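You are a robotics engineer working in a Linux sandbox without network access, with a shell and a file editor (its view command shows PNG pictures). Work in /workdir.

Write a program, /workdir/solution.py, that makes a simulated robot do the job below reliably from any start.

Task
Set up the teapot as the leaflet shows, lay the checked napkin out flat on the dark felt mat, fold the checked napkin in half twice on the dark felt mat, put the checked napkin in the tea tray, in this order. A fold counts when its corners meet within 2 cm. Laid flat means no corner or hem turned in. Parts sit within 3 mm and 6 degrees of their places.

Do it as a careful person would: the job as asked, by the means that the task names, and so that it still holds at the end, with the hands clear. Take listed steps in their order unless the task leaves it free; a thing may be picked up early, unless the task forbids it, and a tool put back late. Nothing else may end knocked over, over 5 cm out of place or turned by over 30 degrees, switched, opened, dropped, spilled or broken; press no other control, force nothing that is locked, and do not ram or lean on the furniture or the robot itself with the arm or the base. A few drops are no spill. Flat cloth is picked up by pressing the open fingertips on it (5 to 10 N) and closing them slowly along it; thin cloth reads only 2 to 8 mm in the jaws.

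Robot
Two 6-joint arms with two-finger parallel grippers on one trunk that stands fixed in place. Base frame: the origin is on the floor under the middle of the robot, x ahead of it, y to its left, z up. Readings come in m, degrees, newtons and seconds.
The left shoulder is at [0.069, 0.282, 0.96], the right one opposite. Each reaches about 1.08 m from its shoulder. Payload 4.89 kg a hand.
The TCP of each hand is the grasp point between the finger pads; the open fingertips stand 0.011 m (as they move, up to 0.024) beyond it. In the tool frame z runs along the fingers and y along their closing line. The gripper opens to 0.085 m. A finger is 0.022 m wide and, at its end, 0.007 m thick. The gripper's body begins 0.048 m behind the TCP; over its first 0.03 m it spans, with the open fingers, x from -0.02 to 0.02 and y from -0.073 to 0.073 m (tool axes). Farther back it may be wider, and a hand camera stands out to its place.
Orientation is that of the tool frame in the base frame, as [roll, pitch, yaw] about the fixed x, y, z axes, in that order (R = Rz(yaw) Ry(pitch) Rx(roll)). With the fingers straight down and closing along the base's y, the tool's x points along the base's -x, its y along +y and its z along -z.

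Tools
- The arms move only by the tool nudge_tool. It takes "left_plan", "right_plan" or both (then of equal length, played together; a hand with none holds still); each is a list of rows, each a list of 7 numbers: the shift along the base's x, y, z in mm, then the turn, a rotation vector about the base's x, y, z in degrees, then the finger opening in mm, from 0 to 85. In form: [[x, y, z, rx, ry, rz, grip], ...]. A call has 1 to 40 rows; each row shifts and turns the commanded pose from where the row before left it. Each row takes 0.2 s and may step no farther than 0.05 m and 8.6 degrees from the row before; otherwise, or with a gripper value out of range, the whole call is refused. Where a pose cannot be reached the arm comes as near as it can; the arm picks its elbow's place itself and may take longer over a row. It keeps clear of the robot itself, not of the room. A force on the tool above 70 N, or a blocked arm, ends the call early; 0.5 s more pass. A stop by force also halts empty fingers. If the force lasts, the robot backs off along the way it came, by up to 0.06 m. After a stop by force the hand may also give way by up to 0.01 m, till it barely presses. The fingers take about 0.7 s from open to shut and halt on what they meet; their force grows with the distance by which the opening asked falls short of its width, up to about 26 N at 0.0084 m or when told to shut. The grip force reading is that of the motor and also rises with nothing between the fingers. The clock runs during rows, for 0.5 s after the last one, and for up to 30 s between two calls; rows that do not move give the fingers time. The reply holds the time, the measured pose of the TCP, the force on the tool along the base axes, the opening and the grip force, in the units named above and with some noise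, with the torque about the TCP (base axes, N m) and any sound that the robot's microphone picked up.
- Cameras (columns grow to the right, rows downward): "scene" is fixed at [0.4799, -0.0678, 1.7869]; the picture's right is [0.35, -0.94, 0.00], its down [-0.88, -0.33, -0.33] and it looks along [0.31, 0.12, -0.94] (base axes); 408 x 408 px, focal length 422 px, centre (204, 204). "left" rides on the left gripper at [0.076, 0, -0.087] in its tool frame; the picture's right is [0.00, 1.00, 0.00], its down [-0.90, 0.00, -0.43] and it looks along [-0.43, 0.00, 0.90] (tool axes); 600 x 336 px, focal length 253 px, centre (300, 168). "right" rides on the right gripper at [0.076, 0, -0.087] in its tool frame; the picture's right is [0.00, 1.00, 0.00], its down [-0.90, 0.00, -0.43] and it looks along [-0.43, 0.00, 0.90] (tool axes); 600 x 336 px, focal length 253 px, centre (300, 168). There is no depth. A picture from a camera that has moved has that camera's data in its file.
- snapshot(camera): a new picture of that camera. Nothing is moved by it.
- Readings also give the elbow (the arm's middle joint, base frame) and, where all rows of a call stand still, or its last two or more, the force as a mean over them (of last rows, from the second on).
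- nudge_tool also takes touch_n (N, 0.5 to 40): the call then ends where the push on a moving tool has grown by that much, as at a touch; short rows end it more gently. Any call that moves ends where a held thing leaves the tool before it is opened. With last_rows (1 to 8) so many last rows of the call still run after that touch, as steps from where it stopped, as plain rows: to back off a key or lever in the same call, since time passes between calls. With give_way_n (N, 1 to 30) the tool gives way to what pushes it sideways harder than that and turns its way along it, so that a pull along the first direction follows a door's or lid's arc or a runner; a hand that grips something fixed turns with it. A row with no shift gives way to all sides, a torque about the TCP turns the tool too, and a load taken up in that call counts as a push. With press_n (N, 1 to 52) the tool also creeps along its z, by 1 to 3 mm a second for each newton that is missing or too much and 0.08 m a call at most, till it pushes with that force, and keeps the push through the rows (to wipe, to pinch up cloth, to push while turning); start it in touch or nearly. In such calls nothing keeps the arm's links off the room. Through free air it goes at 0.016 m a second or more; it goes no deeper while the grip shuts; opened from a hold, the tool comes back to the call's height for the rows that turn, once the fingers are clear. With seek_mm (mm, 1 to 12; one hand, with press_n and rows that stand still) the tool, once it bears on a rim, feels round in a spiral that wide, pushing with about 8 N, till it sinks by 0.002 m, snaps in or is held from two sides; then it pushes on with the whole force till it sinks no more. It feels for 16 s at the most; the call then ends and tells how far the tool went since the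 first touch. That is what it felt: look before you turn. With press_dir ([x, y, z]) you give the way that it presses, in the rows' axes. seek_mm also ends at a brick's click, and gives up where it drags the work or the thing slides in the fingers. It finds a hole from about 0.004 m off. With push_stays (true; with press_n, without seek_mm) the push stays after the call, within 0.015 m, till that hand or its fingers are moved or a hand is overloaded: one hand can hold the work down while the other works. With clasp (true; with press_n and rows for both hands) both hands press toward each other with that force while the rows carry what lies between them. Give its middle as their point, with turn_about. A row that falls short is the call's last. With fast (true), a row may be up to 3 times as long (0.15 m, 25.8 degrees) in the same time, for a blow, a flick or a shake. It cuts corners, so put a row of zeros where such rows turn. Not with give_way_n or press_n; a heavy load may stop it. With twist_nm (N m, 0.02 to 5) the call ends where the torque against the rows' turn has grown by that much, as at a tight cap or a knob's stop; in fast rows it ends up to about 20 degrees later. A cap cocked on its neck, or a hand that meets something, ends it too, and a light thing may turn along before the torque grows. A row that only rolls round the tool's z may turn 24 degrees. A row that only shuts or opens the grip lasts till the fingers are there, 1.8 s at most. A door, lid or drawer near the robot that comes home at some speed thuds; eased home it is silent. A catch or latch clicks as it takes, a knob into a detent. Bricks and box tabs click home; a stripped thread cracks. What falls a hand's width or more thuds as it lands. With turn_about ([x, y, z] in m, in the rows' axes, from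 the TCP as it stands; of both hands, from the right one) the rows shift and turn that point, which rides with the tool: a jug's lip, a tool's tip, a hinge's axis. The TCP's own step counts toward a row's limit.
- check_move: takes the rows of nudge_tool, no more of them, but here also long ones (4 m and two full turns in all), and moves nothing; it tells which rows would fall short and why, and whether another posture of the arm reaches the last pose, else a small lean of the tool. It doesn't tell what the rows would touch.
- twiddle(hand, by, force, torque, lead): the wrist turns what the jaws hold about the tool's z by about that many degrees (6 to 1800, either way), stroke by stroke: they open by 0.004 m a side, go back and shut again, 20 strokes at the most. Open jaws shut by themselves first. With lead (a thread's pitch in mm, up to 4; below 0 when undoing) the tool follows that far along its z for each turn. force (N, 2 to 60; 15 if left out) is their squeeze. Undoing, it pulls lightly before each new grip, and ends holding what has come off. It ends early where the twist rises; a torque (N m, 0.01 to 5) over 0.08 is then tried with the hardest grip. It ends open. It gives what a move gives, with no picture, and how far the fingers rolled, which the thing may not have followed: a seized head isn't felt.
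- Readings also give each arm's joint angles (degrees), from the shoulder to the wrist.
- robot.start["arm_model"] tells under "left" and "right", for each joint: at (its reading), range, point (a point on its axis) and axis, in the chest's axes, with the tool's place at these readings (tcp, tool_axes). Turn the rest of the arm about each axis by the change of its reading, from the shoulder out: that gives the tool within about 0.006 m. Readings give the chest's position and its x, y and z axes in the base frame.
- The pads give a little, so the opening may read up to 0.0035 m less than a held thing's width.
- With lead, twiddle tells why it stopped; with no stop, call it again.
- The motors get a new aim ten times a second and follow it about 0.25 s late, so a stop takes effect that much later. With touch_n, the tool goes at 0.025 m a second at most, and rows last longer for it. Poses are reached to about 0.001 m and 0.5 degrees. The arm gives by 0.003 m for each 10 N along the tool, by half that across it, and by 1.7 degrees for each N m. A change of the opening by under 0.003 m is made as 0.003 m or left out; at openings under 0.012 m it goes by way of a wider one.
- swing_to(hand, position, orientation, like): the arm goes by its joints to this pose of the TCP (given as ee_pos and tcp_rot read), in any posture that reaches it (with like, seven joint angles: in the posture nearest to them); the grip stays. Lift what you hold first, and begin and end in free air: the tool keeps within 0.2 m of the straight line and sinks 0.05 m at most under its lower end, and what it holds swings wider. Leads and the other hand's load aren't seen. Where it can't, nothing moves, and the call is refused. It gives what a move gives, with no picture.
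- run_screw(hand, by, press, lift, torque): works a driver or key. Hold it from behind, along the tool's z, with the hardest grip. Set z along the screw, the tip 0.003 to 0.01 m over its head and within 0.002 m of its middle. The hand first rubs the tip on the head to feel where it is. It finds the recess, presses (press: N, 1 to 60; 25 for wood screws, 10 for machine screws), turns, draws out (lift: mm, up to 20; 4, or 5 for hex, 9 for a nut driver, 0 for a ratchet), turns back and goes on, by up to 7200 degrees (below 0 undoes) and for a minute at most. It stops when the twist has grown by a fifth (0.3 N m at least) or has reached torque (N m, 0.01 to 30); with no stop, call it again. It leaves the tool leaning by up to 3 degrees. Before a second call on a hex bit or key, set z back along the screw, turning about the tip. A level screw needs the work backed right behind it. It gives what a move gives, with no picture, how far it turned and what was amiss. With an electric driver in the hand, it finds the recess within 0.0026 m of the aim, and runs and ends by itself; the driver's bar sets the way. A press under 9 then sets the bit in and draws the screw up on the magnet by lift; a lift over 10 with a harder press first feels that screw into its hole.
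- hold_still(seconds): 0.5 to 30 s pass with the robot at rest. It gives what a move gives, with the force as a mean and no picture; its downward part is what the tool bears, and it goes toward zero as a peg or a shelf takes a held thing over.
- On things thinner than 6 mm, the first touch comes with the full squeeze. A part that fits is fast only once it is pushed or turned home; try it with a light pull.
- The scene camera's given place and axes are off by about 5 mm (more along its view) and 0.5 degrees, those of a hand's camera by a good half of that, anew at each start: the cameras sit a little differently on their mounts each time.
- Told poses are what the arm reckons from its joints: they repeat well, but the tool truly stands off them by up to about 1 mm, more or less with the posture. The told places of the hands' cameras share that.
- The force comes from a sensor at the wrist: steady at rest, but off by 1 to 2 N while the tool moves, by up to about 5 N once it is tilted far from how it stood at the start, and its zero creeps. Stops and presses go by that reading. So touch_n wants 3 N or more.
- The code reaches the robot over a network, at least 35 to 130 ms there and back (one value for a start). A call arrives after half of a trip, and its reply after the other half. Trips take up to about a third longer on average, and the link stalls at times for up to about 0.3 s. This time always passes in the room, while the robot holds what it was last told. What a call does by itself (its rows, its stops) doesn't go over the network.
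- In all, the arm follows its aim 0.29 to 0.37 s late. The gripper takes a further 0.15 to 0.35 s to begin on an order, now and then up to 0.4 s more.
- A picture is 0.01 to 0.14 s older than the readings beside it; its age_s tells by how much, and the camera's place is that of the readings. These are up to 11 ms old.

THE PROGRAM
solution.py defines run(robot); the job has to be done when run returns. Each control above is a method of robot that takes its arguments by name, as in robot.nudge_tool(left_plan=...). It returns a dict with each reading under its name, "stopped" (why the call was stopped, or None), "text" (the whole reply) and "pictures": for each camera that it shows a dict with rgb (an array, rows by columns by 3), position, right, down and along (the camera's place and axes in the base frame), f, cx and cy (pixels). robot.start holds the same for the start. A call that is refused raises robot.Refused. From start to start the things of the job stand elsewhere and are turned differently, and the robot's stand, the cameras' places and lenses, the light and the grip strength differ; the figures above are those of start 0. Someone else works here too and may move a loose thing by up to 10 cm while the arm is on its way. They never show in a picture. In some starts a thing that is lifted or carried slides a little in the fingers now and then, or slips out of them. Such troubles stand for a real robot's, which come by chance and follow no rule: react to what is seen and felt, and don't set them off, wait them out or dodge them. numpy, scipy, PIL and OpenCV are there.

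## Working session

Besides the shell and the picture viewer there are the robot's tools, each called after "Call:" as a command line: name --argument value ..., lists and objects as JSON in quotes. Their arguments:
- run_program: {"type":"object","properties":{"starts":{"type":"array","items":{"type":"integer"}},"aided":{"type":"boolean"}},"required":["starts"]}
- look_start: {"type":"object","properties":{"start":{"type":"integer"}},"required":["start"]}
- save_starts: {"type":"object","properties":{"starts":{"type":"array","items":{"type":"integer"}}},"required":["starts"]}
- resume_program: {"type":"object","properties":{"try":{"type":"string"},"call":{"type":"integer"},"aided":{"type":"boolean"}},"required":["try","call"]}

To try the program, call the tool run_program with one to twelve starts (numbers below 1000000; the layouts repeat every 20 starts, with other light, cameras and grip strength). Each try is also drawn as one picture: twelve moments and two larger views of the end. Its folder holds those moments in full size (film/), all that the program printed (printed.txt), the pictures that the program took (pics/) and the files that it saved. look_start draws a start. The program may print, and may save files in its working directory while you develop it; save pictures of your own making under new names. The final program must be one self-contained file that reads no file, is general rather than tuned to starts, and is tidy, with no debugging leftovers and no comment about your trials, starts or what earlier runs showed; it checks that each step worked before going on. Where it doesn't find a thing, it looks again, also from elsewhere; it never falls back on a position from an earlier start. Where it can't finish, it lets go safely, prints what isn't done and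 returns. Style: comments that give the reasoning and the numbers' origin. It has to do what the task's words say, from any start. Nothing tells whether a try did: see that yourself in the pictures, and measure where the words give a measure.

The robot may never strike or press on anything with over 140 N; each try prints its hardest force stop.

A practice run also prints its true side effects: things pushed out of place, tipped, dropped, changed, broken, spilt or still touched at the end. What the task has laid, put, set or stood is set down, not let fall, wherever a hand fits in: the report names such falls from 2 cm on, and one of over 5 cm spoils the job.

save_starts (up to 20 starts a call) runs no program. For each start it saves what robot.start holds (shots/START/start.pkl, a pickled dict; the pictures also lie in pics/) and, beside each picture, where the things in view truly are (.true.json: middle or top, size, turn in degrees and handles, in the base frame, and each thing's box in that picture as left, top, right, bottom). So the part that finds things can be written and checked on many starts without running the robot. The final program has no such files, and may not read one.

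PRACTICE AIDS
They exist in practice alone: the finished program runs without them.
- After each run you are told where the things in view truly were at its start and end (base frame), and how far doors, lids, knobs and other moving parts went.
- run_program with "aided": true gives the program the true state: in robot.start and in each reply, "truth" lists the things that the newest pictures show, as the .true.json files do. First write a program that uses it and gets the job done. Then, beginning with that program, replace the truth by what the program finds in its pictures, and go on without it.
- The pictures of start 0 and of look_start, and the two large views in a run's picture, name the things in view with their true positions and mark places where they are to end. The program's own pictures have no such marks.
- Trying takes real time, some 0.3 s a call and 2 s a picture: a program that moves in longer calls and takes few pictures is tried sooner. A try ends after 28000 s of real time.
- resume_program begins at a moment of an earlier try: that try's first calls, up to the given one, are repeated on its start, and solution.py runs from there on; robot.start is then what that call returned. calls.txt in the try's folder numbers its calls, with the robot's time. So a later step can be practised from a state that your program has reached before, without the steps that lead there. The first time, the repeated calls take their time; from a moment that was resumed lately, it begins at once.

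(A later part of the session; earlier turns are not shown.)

```bash
cd /workdir/dev; wc -l p*.py; cat p6_napkin.py
```

```text
   496 p1_core.py
   232 p2_things.py
   204 p3_table.py
   345 p4_tea.py
   182 p5_sheet.py
   613 p6_napkin.py
  2072 total


# ---------------------------------------------------------------- handling the napkin

class Setback(Exception):
    """The napkin got away or does not lie as it should; it is put down and looked at anew."""


# Pinches at a corner, tried in turn: (opening in mm, distance from the tip, push in N).
BITES = (42, 34 * MM, 7), (50, 44 * MM, 9), (46, 36 * MM, 10)
GIVE = 0.5 * MM  # of arm and felt under a push of 3 N
DEEP_BITES = (42, 60 * MM, 7), (48, 64 * MM, 9), (42, 45 * MM, 10)  # the fingers touch only the top layer
NIPS = (32, 11, 15), (37, 8, 20), (34, 14, 18)


def tips(hand):
    return hand.pose.out((0, 0, tip_reach(hand.opening)))


def tilted(pose, degrees, yaw):
    """A shut tool's pose swung about its fingertips, so that they point `degrees` more toward `yaw`."""
    tip = pose.out((0, 0, tip_reach(0)))
    R = turned(-degrees * toward(yaw + 90)) @ pose.R
    return Pose(tip - tip_reach(0) * R[:, 2], R)


class Napkin:
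    """Flattens, folds and stows the napkin.

    A grip on cloth bears under 3 N, so nothing is pulled taut by force: the hands keep to
    distances that the cloth is known to span.
    """

    def __init__(self, table):
        self.table, self.rig = table, table.rig
        self.left, self.right = self.hands = table.rig.hands
        self.mat = table.place[MAT]
        # Which way the open side of the first fold faces, so that both hands reach for both folds.
        self.slant = 49 - 68 * self.mat.p[1]
        self.margins = None    # of the stripes at the corner that ends on top
        self.stubborn = False  # whether stroking has failed to open it
        self.balked = False    # whether its likeliest corner could not be pinched as it lies

    # -- looking

    def sheet(self, view, middle, radius, hand=None):
        low = np.maximum(middle[:2] - radius, (self.table.front, -np.inf))
        high = np.minimum(middle[:2] + radius, (self.mat.p[0] + (MAT_HALF + 70) * MM, np.inf))
        return Sheet(view, low, high, self.table.ground(middle, hand) + 2 * MM)

    def find(self):
        """Where the napkin lies, from the scene camera or else from the hands' cameras."""
        self.table.park()
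        sheet = self.sheet(self.table.scene(), self.mat.p, 0.75)
        for aside in (0, 0.35, -0.3):
            if not sheet.found:
                sheet = self.look(self.mat.p + (0, aside, 0))
        if not sheet.found:
            raise Stuck("the napkin is not to be seen")
        return sheet.middle

    def look(self, middle, height=0.44, hand=None):
        """The napkin from above; the fingers leave 0.8 times the camera's height free."""
        def pose(lean):
            eye = at(middle, self.mat.p[2] + height) - height * np.tan(np.radians(16 + lean)) * toward(0)
            return tool(eye - tool((0, 0, 0), 0, lean).out(CAMERA.p), 0, lean)

        if hand is None:
            hand = max(self.hands, key=lambda hand: hand.slack(pose(0)))
            self.table.park(*(other for other in self.hands if other is not hand))
        hand.grip = OPEN
        self.table.travel(hand, reachable(hand, map(pose, (-8, 0, 10, 20))))
        hand.set_grip(OPEN)
        sheet = self.sheet(hand.view(), middle, 0.35, hand)
        seen("look", sheet)
        return sheet

    def see(self, middle, height=0.44, hand=None):
        sheet = self.look(middle, height, hand)
        if not sheet.found:
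            raise Setback("the napkin is not where it was")
        return sheet

    def feel(self, hand):
        """Takes the felt's height by touch: the pictures give it only to within 4 mm."""
        point = self.mat.p + (-0.09, -0.02, 0)
        pose = self.on_cloth(hand, point, 0, heading(point - hand.base), 0)
        hand.grip = 0
        self.table.travel(hand, pose.raised(0.04))
        hand.go(pose.raised(7 * MM), speed=0.08, rest=1)
        self.press([hand], 12)
        note("feel", hand.name, self.table.level[hand] / MM, tips(hand)[2] / MM, hand.force, hand.opening)
        self.table.level[hand] = tips(hand)[2] + GIVE
        hand.go(pose.raised(0.06), speed=0.1)
        self.table.park(hand)

    # -- gripping

    def press(self, hands, rows):
        self.rig.nudge({hand: [[0] * 6 + [hand.grip]] * rows for hand in hands}, press_n=3, press_dir=[0, 0, -1])

    def holds(self, hand):
        """Empty jaws read 0, a pinched single layer about 2 mm."""
        return hand.grip == 0 and hand.opening > 1.0

    def on_cloth(self, hand, point, span, yaw, lean):
        """The pose with the fingertips round `point` and their lowest edge on what the cloth lies on."""
        return tips_at(at(point, self.table.ground(point, hand) + 11 * MM * abs(np.sin(np.radians(lean)))), span, yaw, lean)

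    def lower(self, poses):
        """Brings the fingertips to 4 mm over their places, from where press_n takes over."""
        self.rig.go({hand: [pose.raised(max(hand.pose.p[2] - pose.p[2], 0.05)), pose.raised(0.04)]
                     for hand, pose in poses.items()})
        for _ in range(2):  # the first move ends up to 1 mm off
            self.rig.go({hand: [pose.raised(4 * MM)] for hand, pose in poses.items()}, speed=0.08, rest=1)

    def pinch_pose(self, hand, point, yaw, span):
        """The most upright pose with the open fingertips round `point` that the hand reaches, or None."""
        azimuth = heading(point - hand.base) + 10 * hand.side
        yaw = azimuth + np.clip(wrap(yaw - azimuth), -150, 150)  # the wrist's stop
        away = 1 if abs(yaw - azimuth) < 90 else -1
        for lean in range(0, 31, 5):
            pose = self.on_cloth(hand, point, span, yaw, away * lean)
            if hand.reaches(pose, pose.raised(0.08)) and \
                    self.table.clearance(pose.out(gripper_points(span)), self.table.posts()) > 3 * MM:
                return pose
        return None

    def pinch(self, poses, span, press=7.0, still=None):
        """Presses the open fingertips on the cloth and closes them along it.

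        `still` gives for a hand the direction of the finger that is to stay where it is. The
        last 17 mm are closed lifted: fingers that rub on the felt never reach their full squeeze.
        """
        self.rig.set_grips({hand: span for hand in poses})
        self.lower(poses)
        widths = np.linspace(span, 17, int((span - 17) / 4) + 1)
        plans = {}
        for hand, pose in poses.items():
            drift = unit(at(pose.R[:, 1], 0)) * np.sign(pose.R[:, 1] @ still[hand]) * np.linalg.norm(still[hand]) if still else np.zeros(3)
            plans[hand] = [[0] * 6 + [span]] * 5 + [[*drift * (widths[0] - widths[1]) / 2, 0, 0, 0, width]
                                                    for width in widths[1:]] + [[0] * 6 + [17]] * 3
            hand.grip = 0
        self.rig.nudge(plans, press_n=press, press_dir=[0, 0, -1])
        self.rig.nudge({hand: [[0, 0, 4, 0, 0, 0, 17], [0] * 6 + [17]] for hand in poses})
        return self.shut(*poses)

    def unpinch(self, hands, span):
        """A pinch played backward: it spreads the ridge out again."""
        self.rig.nudge({hand: [[0] * 7] * 5 + [[0] * 6 + [width] for width in (*range(13, span, 4), span, span)]
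                        for hand in hands}, press_n=4, press_dir=[0, 0, -1])
        for hand in hands:
            hand.grip = span
        self.rig.go({hand: [backed(hand.pose, 0.06)] for hand in hands}, speed=0.1)

    def shut(self, *hands):
        """Tells whether each hand has cloth in its jaws."""
        for _ in range(2):  # the jaws may start late, and a call ends early when one hand comes up empty
            self.rig.nudge({hand: [[0] * 7] * 2 for hand in hands})
        note("shut", [(hand.name, round(hand.opening, 1), self.rig.reading[hand.name + "_gripper_force"]) for hand in hands])
        return all(map(self.holds, hands))

    def take_corner(self, hand, corner, bites, slack=None):
        """Pinches a corner into a ridge along its diagonal, after a look from close by. Returns the
        corner and how far inside it the hand holds.

        `slack` points along a hem that the other hand holds: the finger on that side stays put.
        That corner lies on another, and only the upper one is wanted: two read over 2.6 mm.
        A bite that reads under 1.55 mm does not bear the napkin's weight for long.
        """
        for span, inset, press in bites:
            pose = self.pinch_pose(hand, corner.p + inset * corner.inward, heading(corner.inward), span)
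            if pose is None:
                break
            hand.set_grip(OPEN)
            self.table.travel(hand, pose.raised(0.08))
            sheet = self.sheet(hand.view(), corner.p, 0.12, hand)
            seen("close", sheet)
            near = [other for other in sheet.corners() if apart(other.p, corner.p) < 0.03] if sheet.found else []
            if near:
                corner = max(near, key=lambda other: other.score - apart(other.p, corner.p) / 0.03)
            elif sheet.values(sheet.mask, (corner.p + inset * corner.inward)[None])[0] < 0.5:
                break
            pose = self.pinch_pose(hand, corner.p + inset * corner.inward, heading(corner.inward), span) or pose
            if self.pinch({hand: pose}, span, press, None if slack is None else {hand: unit(slack)}) \
                    and hand.opening > 1.55 and (slack is None or hand.opening < 2.6):
                return corner, inset
            self.let_go(hand)
        raise Setback("a corner could not be pinched up")

    def carry(self, paths, speed=0.12, **how):
        """Moves the hands that hold the napkin, and makes sure that they still do."""
        for hand, path in paths.items():
            if not hand.reaches(*path, spare=0):
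                note("REACH", hand.name, [round(hand.slack(p), 3) for p in path])
        stopped = self.rig.go(paths, speed=speed, rest=1, **how)
        if stopped or not all(self.holds(hand) for hand in paths):
            note("lost", stopped, [hand.opening for hand in self.hands])
            raise Setback("the napkin slipped")

    def let_go(self, *hands, opening=40):
        self.rig.nudge({hand: [[0] * 6 + [width] for width in (*range(14, opening, 7), opening, opening)] for hand in hands})
        for hand in hands:
            hand.grip = opening
        self.rig.go({hand: [backed(hand.pose, 0.06)] for hand in hands}, speed=0.08)

    def put_down(self):
        """Sets down whatever the hands still hold, over the mat's left half, and lets go."""
        holding = [hand for hand in self.hands if self.holds(hand)]
        idle = [hand for hand in self.hands if hand not in holding]
        if idle:
            self.let_go(*idle)
            self.table.park(*idle)
        for hand in holding if len(holding) == 1 and tips(holding[0])[2] > self.mat.p[2] + 0.03 else ():
            low = tips_at(at(self.mat.p + (-0.08, 0.06, 0), self.table.level[hand] + 0.02), 0, yaw_and_swing(hand.pose)[0])
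            hand.go(low.moved(0.04 * toward(0)).raised(max(hand.pose.p[2] - low.p[2], 0.2)), low, speed=0.12)
        if len(holding) == 2:
            self.rig.go({hand: [hand.pose.raised(min(0, self.mat.p[2] + 0.02 - tips(hand)[2]))] for hand in holding}, speed=0.08)
        if holding:
            self.let_go(*holding)

    # -- laying it flat

    def drag(self, poses, shifts, press):
        """Presses the fingertips on the cloth and draws them along, all hands in step. The pads
        grip the cloth better than what lies under it does, so it goes along until it is taut."""
        self.lower(poses)
        count = int(max(np.linalg.norm(shift) for shift in shifts.values()) / (8 * MM)) + 4
        rest = {hand: [[0] * 6 + [hand.grip]] for hand in poses}
        self.rig.nudge({hand: rest[hand] * 5 + [[*at(shift, 0) / MM / count, 0, 0, 0, hand.grip]] * count + rest[hand]
                        for hand, shift in shifts.items()}, press_n=press, press_dir=[0, 0, -1])
        self.rig.go({hand: [hand.pose.raised(0.05)] for hand in poses}, speed=0.1)

    def along(self, hand, line):
        """The most upright poses of the shut fingertips at the two ends of a line on the cloth."""
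        for lean in range(0, 46, 5):
            start, end = (self.on_cloth(hand, point, 0, heading(line[1] - hand.base), lean) for point in line)
            if hand.reaches(start, end, start.raised(0.05), end.raised(0.05)):
                break
        return start, end

    def stroke(self, lines):
        """Draws the shut fingertips along each hand's line."""
        for hand in lines:
            hand.grip = 0
        self.drag({hand: self.along(hand, line)[0] for hand, line in lines.items()},
                  {hand: end - start for hand, (start, end) in lines.items()}, 4)

    def sweep(self, sheet, corners):
        """Each hand brushes outward over its corner, 4 mm above the felt, and then presses on the
        tip. That lays back a tip that is turned in or stands up."""
        paths = {}
        for hand, corner in zip(self.hands, corners):
            tip = sheet.tip(corner)
            if tip[0] > sheet.middle[0]:  # leaning fingers bear on their near edge
                tip = tip + 9 * MM * unit(at(tip - hand.base, 0))
            line = [tip + inset * unit(sheet.middle - tip) for inset in (0.038, 0.003)]
            paths[hand] = [pose.raised(4 * MM) for pose in self.along(hand, line)]
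            hand.grip = 0
        self.lower({hand: start for hand, (start, _) in paths.items()})
        self.rig.go(paths, speed=0.025, rest=1)
        self.press(paths, 6)
        self.rig.go({hand: [end.raised(0.05)] for hand, (_, end) in paths.items()}, speed=0.1)

    def is_open(self, sheet):
        """A full square on the mat; a turned-in hem leaves a gap between the outline and its corners."""
        corners = sheet.square()
        ring = (np.array([corners[k].p[:2] for k in (0, 1, 3, 2)]) / MM).astype(np.float32)
        gap = max(cv2.pointPolygonTest(ring, tuple(point), True) for point in sheet.outline[::3, :2] / MM) * MM
        inside = np.abs(self.mat.into(sheet.outline)[:, :2]).max() < MAT_HALF * MM
        note("flat?", sheet.share, gap, inside, [int(100 * c.score) for c in corners], [int(sheet.bluntness(c) / MM) for c in corners], sheet.cut.sum())
        return sheet.share > 0.955 and gap < 13 * MM and inside

    def flatten(self):
        sheet = self.see(self.find())
        if sheet.share < 0.9 or self.stubborn:
            self.stubborn = False
            self.take_hem(sheet)
            self.lay()
            sheet = self.see(self.mat.p)
        swept = False
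        # Each stroke has to open it further, else it only presses creases into what is folded.
        for way, least in zip((-1, 1) * 4, (0.55, 0.7, 0.88, 0.92, 0.93, 0.94, 0.95, 0.95)):
            if sheet.share < least:
                break
            # A tip that stands up hardly shows from above, so all four are brushed once in any case.
< truncated lines 295-355 >
...often a corner than a fold.
            tail, bites = max(corners, key=lambda corner: corner.score + apart(corner.p, sheet.middle) / 0.3), BITES
        for _ in range(5):
            self.table.park(right)
            self.balked = True
            _, inset = self.take_corner(left, tail, bites)
            self.balked = False
            self.draw_out()
            head = tips(left)
            tail, bites = self.farthest(right, head - 0.29 * toward(90), head), BITES
            note("kite", apart(tail.p, head), inset, tail.score)
            # From one corner the kite is 33 to 38 cm long, from two corners or a hem 31 cm at the
            # most. Its tail is a corner all the same, so that is the one to try next.
            if apart(tail.p, head) + inset > 0.32:
                break
            self.let_go(left)
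        else:
            raise Setback("what was taken for a corner was none")
        self.carry({left: [left.pose.moved(-0.02 * toward(90))]})
        tail, other = self.take_corner(right, tail, BITES)
        # The tips hang 18 cm down. They touch at a flat angle and trail for as far again; else
        # the lower one stays turned under, and pinching the upper one creases it for good.
        self.hang(0, min(apart(tail.p, head) + 0.02, np.sqrt(2) * NAPKIN - inset - 0.012) - other, 0.02,
                  [(-0.05, 0.23, 10), (0.17, 0.21, 30)], [(0.165, 0.187, 30), (0.01, 0.147, 25), (-0.13, 0.035, 5), (-0.175, 0.012, 0)])
        ends = tips(left), tips(right)
        self.let_go(left)
        tip = self.farthest(left, np.mean(ends, axis=0) + 0.13 * toward(0), *ends)
        note("tip", apart(tip.p, ends[1]), apart(tip.p, ends[0]), tip.score)
        if apart(tip.p, ends[1]) < 0.19:
            raise Setback("it did not open into a triangle")
        self.carry({right: [right.pose.moved(0.015 * unit(at(tip.p - ends[1], 0)))]})
        self.take_corner(left, tip, BITES[1:] * 2, ends[1] - tip.p)

    def fetch(self, sheet):
        """Lifts the napkin by its middle, to be put down on the mat where the left hand gets at it."""
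        self.balked = False
        inner = ndimage.distance_transform_edt(sheet.mask)
        point = sheet.points(np.argwhere(inner == inner.max()))[0]
        for hand in self.right, self.left:
            pose = self.pinch_pose(hand, point, heading(point - hand.base), 55)
            if pose:
                self.table.park(*(other for other in self.hands if other is not hand))
                self.table.travel(hand, pose.raised(0.08))
                if self.pinch({hand: pose}, 55):
                    self.carry({hand: [hand.pose.moved((-0.05, 0, 0.25))]})
                raise Setback("no corner was to be had as it lay")
        raise Stuck("no hand reaches the napkin")

    def draw_out(self):
        """Hangs the napkin from the left hand and lays it along the table's front, its head to the left."""
        hand = self.left

        def pose(y, height, tilt):
            point = (self.table.front + 0.13, hand.base[1] + y, self.table.level[hand] + height)
            return tips_at(point, 0, -90, tilt)

        start, top = hand.pose, pose(-0.52, 0.4, 28)
        middle = between(start, pose(-0.3, 0.4, 0), [0.6])[0].raised(0.15)
        middle = reachable(hand, (middle.moved(back * unit(at(hand.base - middle.p, 0))) for back in np.arange(0, 0.2, 0.02)))
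        self.carry({hand: [start.raised(0.08), middle, top]})
        # Down at 35 degrees: any steeper, and the tail gets turned under as it meets the table.
        self.carry({hand: [pose(-0.5, 0.36, 28), pose(-0.36, 0.27, 20), pose(-0.01, 0.015, 20)]})

    def hang(self, splay, spacing, aside, *legs):
        """Lifts the napkin with both hands and takes it through the stops of `legs`: x from the
        mat's middle, height, and how far the fingers tilt away from the robot at the least.

        splay: by how much the pinched ridges point toward the robot rather than at each other.
        """
        def pose(hand, x, height, least):
            point = at(self.mat.p + (x, aside + hand.side * spacing / 2, 0), self.table.level[hand] + height)
            return reachable(hand, (tilted(tips_at(point, 0, -hand.side * (90 + splay)), tilt, 0) for tilt in range(least, 70, 5)))

        inward = unit(at(tips(self.right) - tips(self.left), 0)) * 0.008
        self.carry({hand: [hand.pose.moved(hand.side * inward + 0.06 * UP)] for hand in self.hands}, speed=0.08)
        for leg in legs:
            self.carry({hand: [pose(hand, *stop) for stop in leg] for hand in self.hands})
            snap("hang", "scene")

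    def lay(self):
        """Lets the napkin hang down in front of the table and draws it up over the edge, so that
        nothing can get turned under. With the fingers nearly level the pinched ridges point down,
        and it hangs open."""
        self.hang(45, min(apart(tips(self.left), tips(self.right)) + 0.01, 0.21), 0, [(-0.1, 0.2, 30), (-0.17, 0.31, 65), (-0.26, 0.3, 65)],
                  [(-0.26, 0.14, 60), (-0.13, 0.09, 55), (-0.02, 0.055, 45), (0.08, 0.03, 35), (0.12, 0.012, 25)])
        self.let_go(*self.hands, opening=22)

    # -- folding

    def drape(self, middle, yaw):
        """Lifts the ridge that the hands hold, so that the two halves hang against each other, and
        lays them round `middle`, trailing toward `yaw`."""
        ends = [tips(hand) for hand in self.hands]
        bar = upright(np.mean(ends, axis=0), heading(ends[0] - ends[1]) - 90)
        holds = {hand: bar.inverse() @ hand.pose.raised(bar.p[2] - end[2]) for hand, end in zip(self.hands, ends)}

        def pose(hand, place, x, height, least):
            frame = upright(at(place.p, self.table.level[hand]), place.yaw)
            return reachable(hand, (frame @ Pose((x, 0, height), turned([0, -tilt, 0])) @ holds[hand]
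                                    for tilt in range(least, 61, 5)))

        def through(place, *stops):
            self.carry({hand: [pose(hand, place, *stop) for stop in stops] for hand in self.hands}, speed=0.1)

        through(bar, (0, 0.06, 0))
        through(upright((bar.p + middle) / 2, (bar.yaw + yaw) / 2), (0.02, 0.16, 15))
        through(upright(middle, yaw), (0.125, 0.135, 40))
        snap("drape", "scene")
        # The hems hang 11 to 12.5 cm down. They meet the felt sliding, or a curled tip would get turned under.
        through(upright(middle, yaw), (0.12, 0.127, 40), (0.06, 0.11, 42), (-0.025, 0.025, 50), (-0.05, 0.01, 50))
        self.slip_out(*self.hands)

    def slip_out(self, *hands):
        """The lower fingers lie under the fold: they stay down while the jaws open, then slide out."""
        for hand in hands:
            hand.grip = 16
        self.rig.go({hand: [hand.pose.raised(6 * MM)] for hand in hands}, rest=4)
        self.rig.go({hand: [backed(hand.pose, 0.04)] for hand in hands}, speed=0.05)
        self.rig.go({hand: [hand.pose.raised(0.07)] for hand in hands})

    def folded(self, middle, height, width, length, play):
        """Looks at the folded napkin. Its outline shows 3 mm larger than it is; layers that are
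        off by d widen it by d / 2 or more."""
        sheet = self.look(middle, height)
        if not sheet.found or sheet.cut.any():
            sheet = self.see(self.find())
        frame, half = sheet.box()
        note("folded?", half * 2, sheet.share, frame.yaw, frame.p)
        if np.abs(2 * half - (width, length) - 3 * MM).max() > play or sheet.share < 0.93 * length * width / NAPKIN ** 2:
            raise Setback("the corners do not meet")
        return sheet

    def halved(self, middle):
        return self.folded(middle, 0.36, NAPKIN / 2, NAPKIN, 9 * MM)

    def quartered(self, middle, outward, limit):
        """`outward`: where its loose corners point. They lie up to 7 mm farther apart than the
        stripes tell, as a tip may curl or stand up."""
        sheet = self.folded(middle, 0.29, NAPKIN / 2, NAPKIN / 2, 15 * MM)
        if sheet.shortfall(outward, self.margins) > limit:
            raise Setback("the top layer falls short")
        return sheet

    def fold_once(self, sheet):
        """Pinches the middles of the side hems. The fold is laid aslant, so that the hands can
        stand side by side along the next one."""
        self.margins = sheet.margins()
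        corners = np.array([corner.p for corner in sheet.square()])
        ends = (corners[:2] + corners[2:]) / 2
        poses = {hand: self.pinch_pose(hand, end + 0.018 * unit(other - end), heading(other - end), 45)
                 for hand, end, other in zip(self.hands, ends, ends[::-1])}
        for hand, pose in poses.items():
            self.table.travel(hand, pose.raised(0.1))
        if not self.pinch(poses, 45):
            raise Setback("a hem could not be pinched up")
        middle = self.mat.p + (-0.02, 0.02 - 0.05 * self.mat.p[1], 0)
        self.drape(middle, self.slant)
        return self.halved(middle)

    def on_edge(self, hand, point, yaw, span, lean, inset):
        """The pose that puts the fingertips' lowest edge `inset` inside the napkin's edge near
        `point`, after a look from close by."""
        edge = upright(point, yaw)
        pose = self.on_cloth(hand, edge.out((inset + 11 * MM * np.cos(np.radians(lean)), 0, 0)), span, yaw, lean)
        hand.set_grip(OPEN)
        self.table.travel(hand, reachable(hand, (tilted(backed(pose, 0.03), tilt, 0) for tilt in range(0, 21, 5))))
        close = self.sheet(hand.view(), point, 0.06, hand)
        seen("close", close)
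        x, y, _ = edge.into(close.outline).T if close.found else np.zeros((3, 0))
        under = (np.abs(x) < 0.018) & (np.abs(np.abs(y) - span * MM / 2) < 0.006)
        if not under.any():
            raise Setback("the napkin is not where it was")
        note("edge", hand.name, np.percentile(x[under], [0, 50, 100]) / MM)
        return pose.moved(np.median(x[under]) * edge.R[:, 0])

    def fold_twice(self, sheet):
        """Fingertips on top move only the top layer. So that is first drawn back a little; then
        the left fingertips bear on the lower layer's hem, and the top layer rides along."""
        for back, inset in (7, -1), (4, 0):
            frame, half = sheet.box()
            across = frame.R[:, 0] * np.sign(frame.R[:, 0] @ toward(self.slant))
            fold, hem = frame.p - half[0] * across, frame.p + half[0] * across
            pose = self.pinch_pose(self.right, fold + 0.035 * across, heading(across), 70)
            self.table.park(self.left)
            self.right.set_grip(70)
            self.table.travel(self.right, pose.raised(0.05))
            self.drag({self.right: pose}, {self.right: -back * MM * across}, 3)
            # The upper half tends to land skewed to the right; 2 mm more of it on that side evens it out.
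            poses = {self.right: self.on_edge(self.right, fold + 2 * MM * np.cross(UP, across), heading(across), 48, 10, 1 * MM),
                     self.left: self.on_edge(self.left, hem, heading(-across), 48, 17, inset * MM)}
            if self.pinch(poses, 48, press=5):
                snap("f2", "left", "right")
                # The nearer to the robot's middle line, the better both hands reach.
                middle = self.mat.p - (0, 0.045 + 0.3 * self.mat.p[1], 0)
                self.drape(middle, 0)
                return self.quartered(middle, 45, 16 * MM)
            snap("f2no", "left", "right")
            self.unpinch(self.hands, 48)
            sheet = self.halved(sheet.middle)
        raise Setback("the two layers could not be pinched up together")

    # -- into the tray

    def take_fold(self, sheet, span, tilt, depth):
        """Turns the fold's edge up between the jaws, which so hold all four layers as they lie.

        The near finger runs along the felt until it is `depth` mm past the edge. The far one stays
        6 mm up: if it bore on the fold, that would lie flat and pass under the near one.
        """
        hand = self.right
        frame = upright(sheet.box()[0].p, wrap(sheet.box()[0].yaw, 90))
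        x, y, _ = frame.into(sheet.outline).T
        edge = x[np.abs(y - 0.02) < 0.012].min()  # toward the loose corners, where the layers can shift
        inset = span / 2 - 6
        point = at(frame.out((edge + inset * MM, 0.02, 0)), self.table.level[hand] + 5 * MM)
        pose = tips_at(point, span, frame.yaw - 90, 0, tilt)
        self.table.park(self.left)
        hand.set_grip(span)
        self.table.travel(hand, pose.raised(0.05))
        hand.go(pose.raised(4 * MM), speed=0.08, rest=1)
        self.press([hand], 6)
        way = (depth - inset) / span * frame.R[:, 0]  # for each millimetre that the jaws close
        widths = np.linspace(span, 13, (span - 13) // 4 + 1)
        self.rig.nudge({hand: [[0, 0, 0.3, 0, 0, 0, span], *([*(span - widths[1]) * way, 0, 0, 0, width] for width in widths[1:]), [0] * 6 + [13]]})
        snap("nip", "right")
        self.rig.nudge({hand: [[*13 * way + 0.3 * UP, 0, 0, 0, 0], [0] * 7]})
        hand.grip = 0
        self.rig.nudge({hand: [[0, 0, 3, 0, 0, 0, 0]]})  # on the felt, empty jaws may stall as if they held it
        return self.shut(hand) and 1.8 < hand.opening < 8  # less is the top layer alone, more is a jam

    def stow(self, sheet):
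        """Draws the napkin round and over the tray's rim by its fold. The loose corners trail all
        the way, so none gets turned under."""
        hand, tray = self.right, self.table.place[TRAY].p
        for nip in NIPS:
            note("NIP", nip)
            if self.take_fold(sheet, *nip):
                break
            self.let_go(hand, opening=20)
            sheet = self.quartered(sheet.middle, 45, 16 * MM)
        else:
            raise Setback("the folded napkin could not be taken up")
        start = tips(hand)
        snap("shut", "right")

        def stop(origin, x, y, height, yaw):
            return tips_at(at(origin + (x, y, 0), self.table.ground(tray, hand) + height), 0, yaw - 90, 0, 40)

        self.carry({hand: [stop(start, -0.012, 0, 0.007, 0)]}, speed=0.06)
        self.carry({hand: [stop(start, -0.035, -0.01, 0.014, 8), stop(start, -0.055, -0.06, 0.02, 35),
                           stop(tray, -0.105, 0.15, 0.04, 75)]}, speed=0.06)
        snap("stow", "right")
        self.carry({hand: [stop(tray, -0.09, 0.03, 0.035, 90), stop(tray, -0.085, -0.025, 0.025, 92),
                           stop(tray, -0.085, -0.052, 0.009, 92)]}, speed=0.06)
        self.slip_out(hand)
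        self.quartered(tray + (-0.07, 0, 0), 135, 13.5 * MM)

    def finish(self):
        for hand in self.hands:
            self.feel(hand)
        for _ in range(12):
            try:
                return self.stow(self.fold_twice(self.fold_once(self.flatten())))
            except Setback as setback:
                print("starting on the napkin again:", setback)
                self.put_down()
        raise Stuck("the napkin is not folded and in the tray")
```

```bash
cd /workdir/dev; sed -n 270,362p p6_napkin.py
```

```text
        inside = np.abs(self.mat.into(sheet.outline)[:, :2]).max() < MAT_HALF * MM
        note("flat?", sheet.share, gap, inside, [int(100 * c.score) for c in corners], [int(sheet.bluntness(c) / MM) for c in corners], sheet.cut.sum())
        return sheet.share > 0.955 and gap < 13 * MM and inside

    def flatten(self):
        sheet = self.see(self.find())
        if sheet.share < 0.9 or self.stubborn:
            self.stubborn = False
            self.take_hem(sheet)
            self.lay()
            sheet = self.see(self.mat.p)
        swept = False
        # Each stroke has to open it further, else it only presses creases into what is folded.
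        for way, least in zip((-1, 1) * 4, (0.55, 0.7, 0.88, 0.92, 0.93, 0.94, 0.95, 0.95)):
            if sheet.share < least:
                break
            # A tip that stands up hardly shows from above, so all four are brushed once in any case.
            if self.is_open(sheet) and not (swept and sheet.pointed()):
                corners, swept = sheet.square(), True
                for pair in corners[:2], corners[2:]:
                    self.sweep(sheet, pair)
                sheet = self.see(sheet.middle)
            if self.is_open(sheet) and sheet.pointed():
                return sheet
            sheet = self.see(self.smooth(sheet, way))
        self.stubborn = True
        raise Setback("it does not come out flat")

    def smooth(self, sheet, way):
        """Draws the near (-1) or the far (1) corners out to where those of a flat napkin would be.
        What trails comes out smooth; a hem that is turned under unrolls by half of the way drawn."""
        corners = sheet.square()
        near, far = corners[:2], corners[2:]
        if max(way * (corner.p - self.mat.p)[0] for corner in (far if way > 0 else near)) > NAPKIN / 2 + 0.018:
            way = -way  # there is no room on the mat that way, and pushing would pleat it
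        led = far if way > 0 else near
        across = sum(left.p - right.p for left, right in (near, far))
        along = sum(b.p - a.p for a, b in zip(near, far))
        yaw = np.clip((heading(along) + heading(across) - 90) / 2, -4, 4)
        extent = np.ptp(sheet.outline @ toward(yaw))
        lack = max(NAPKIN - min(extent, *(apart(a.p, b.p) for a, b in zip(near, far))), 0)
        hem = np.mean([corner.p for corner in led], axis=0)
        middle = hem + way * (2 * lack + 0.012 - NAPKIN / 2) * toward(yaw) - self.mat.p
        frame = upright(at(self.mat.p + np.clip(middle, (-0.026, -0.018, 0), (0.022, 0.018, 0)), sheet.z), yaw)
        lines = {}
        for hand, corner in zip(self.hands, led):
            # A tip that is turned in would keep a crease where it is pressed.
            deeper = 0 if corner.true else 0.018 * unit(sheet.middle - corner.p)
            start = corner.p + 0.024 * unit(corner.inward + unit(sheet.middle - corner.p))
            goal = frame.out((way * (NAPKIN / 2 - 0.017), hand.side * (NAPKIN / 2 - 0.016), 0))
            lines[hand] = start + deeper, goal + deeper
        note("smooth", way, yaw, lack, frame.p, [b - a for a, b in lines.values()])
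        self.stroke(lines)
        return frame.p

    def gets_at(self, hand, corner):
        return self.pinch_pose(hand, corner.p + 0.034 * corner.inward, heading(corner.inward), 42) is not None

    def farthest(self, hand, near, *held):
        """Looks round `near` for the corner that lies farthest from the held points."""
        sheet = self.see(near, 0.34, hand)
        return sheet.extreme(np.min([np.linalg.norm((sheet.outline - point)[:, :2], axis=1) for point in held], axis=0))

    def take_hem(self, sheet):
        """Gets two neighbouring corners of a crumpled napkin into the hands.

        Drawn out by one corner it makes a kite, whose tail is the opposite corner. Hung from
        both it makes a triangle, whose tip is a neighbour of each.
        """
        left, right = self.hands
        corners = [corner for corner in sheet.corners() if self.gets_at(left, corner)]
        if not corners or self.balked or self.table.ground(sheet.middle) > self.table.ground(self.mat.p):
            self.fetch(sheet)
        if sheet.share > 0.9 * 4 * np.prod(sheet.box()[1]) / NAPKIN ** 2 and sheet.share < 0.6:
            # Still neatly folded, and both folds leave loose corners ahead on the left.
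            tail, bites = max(corners, key=lambda corner: corner.p @ toward(70)), DEEP_BITES
        else:
            # What sticks out farthest is more often a corner than a fold.
            tail, bites = max(corners, key=lambda corner: corner.score + apart(corner.p, sheet.middle) / 0.3), BITES
        for _ in range(5):
            self.table.park(right)
            self.balked = True
            _, inset = self.take_corner(left, tail, bites)
            self.balked = False
            self.draw_out()
            head = tips(left)
            tail, bites = self.farthest(right, head - 0.29 * toward(90), head), BITES
            note("kite", apart(tail.p, head), inset, tail.score)
            # From one corner the kite is 33 to 38 cm long, from two corners or a hem 31 cm at the
            # most. Its tail is a corner all the same, so that is the one to try next.
            if apart(tail.p, head) + inset > 0.32:
                break
            self.let_go(left)
```

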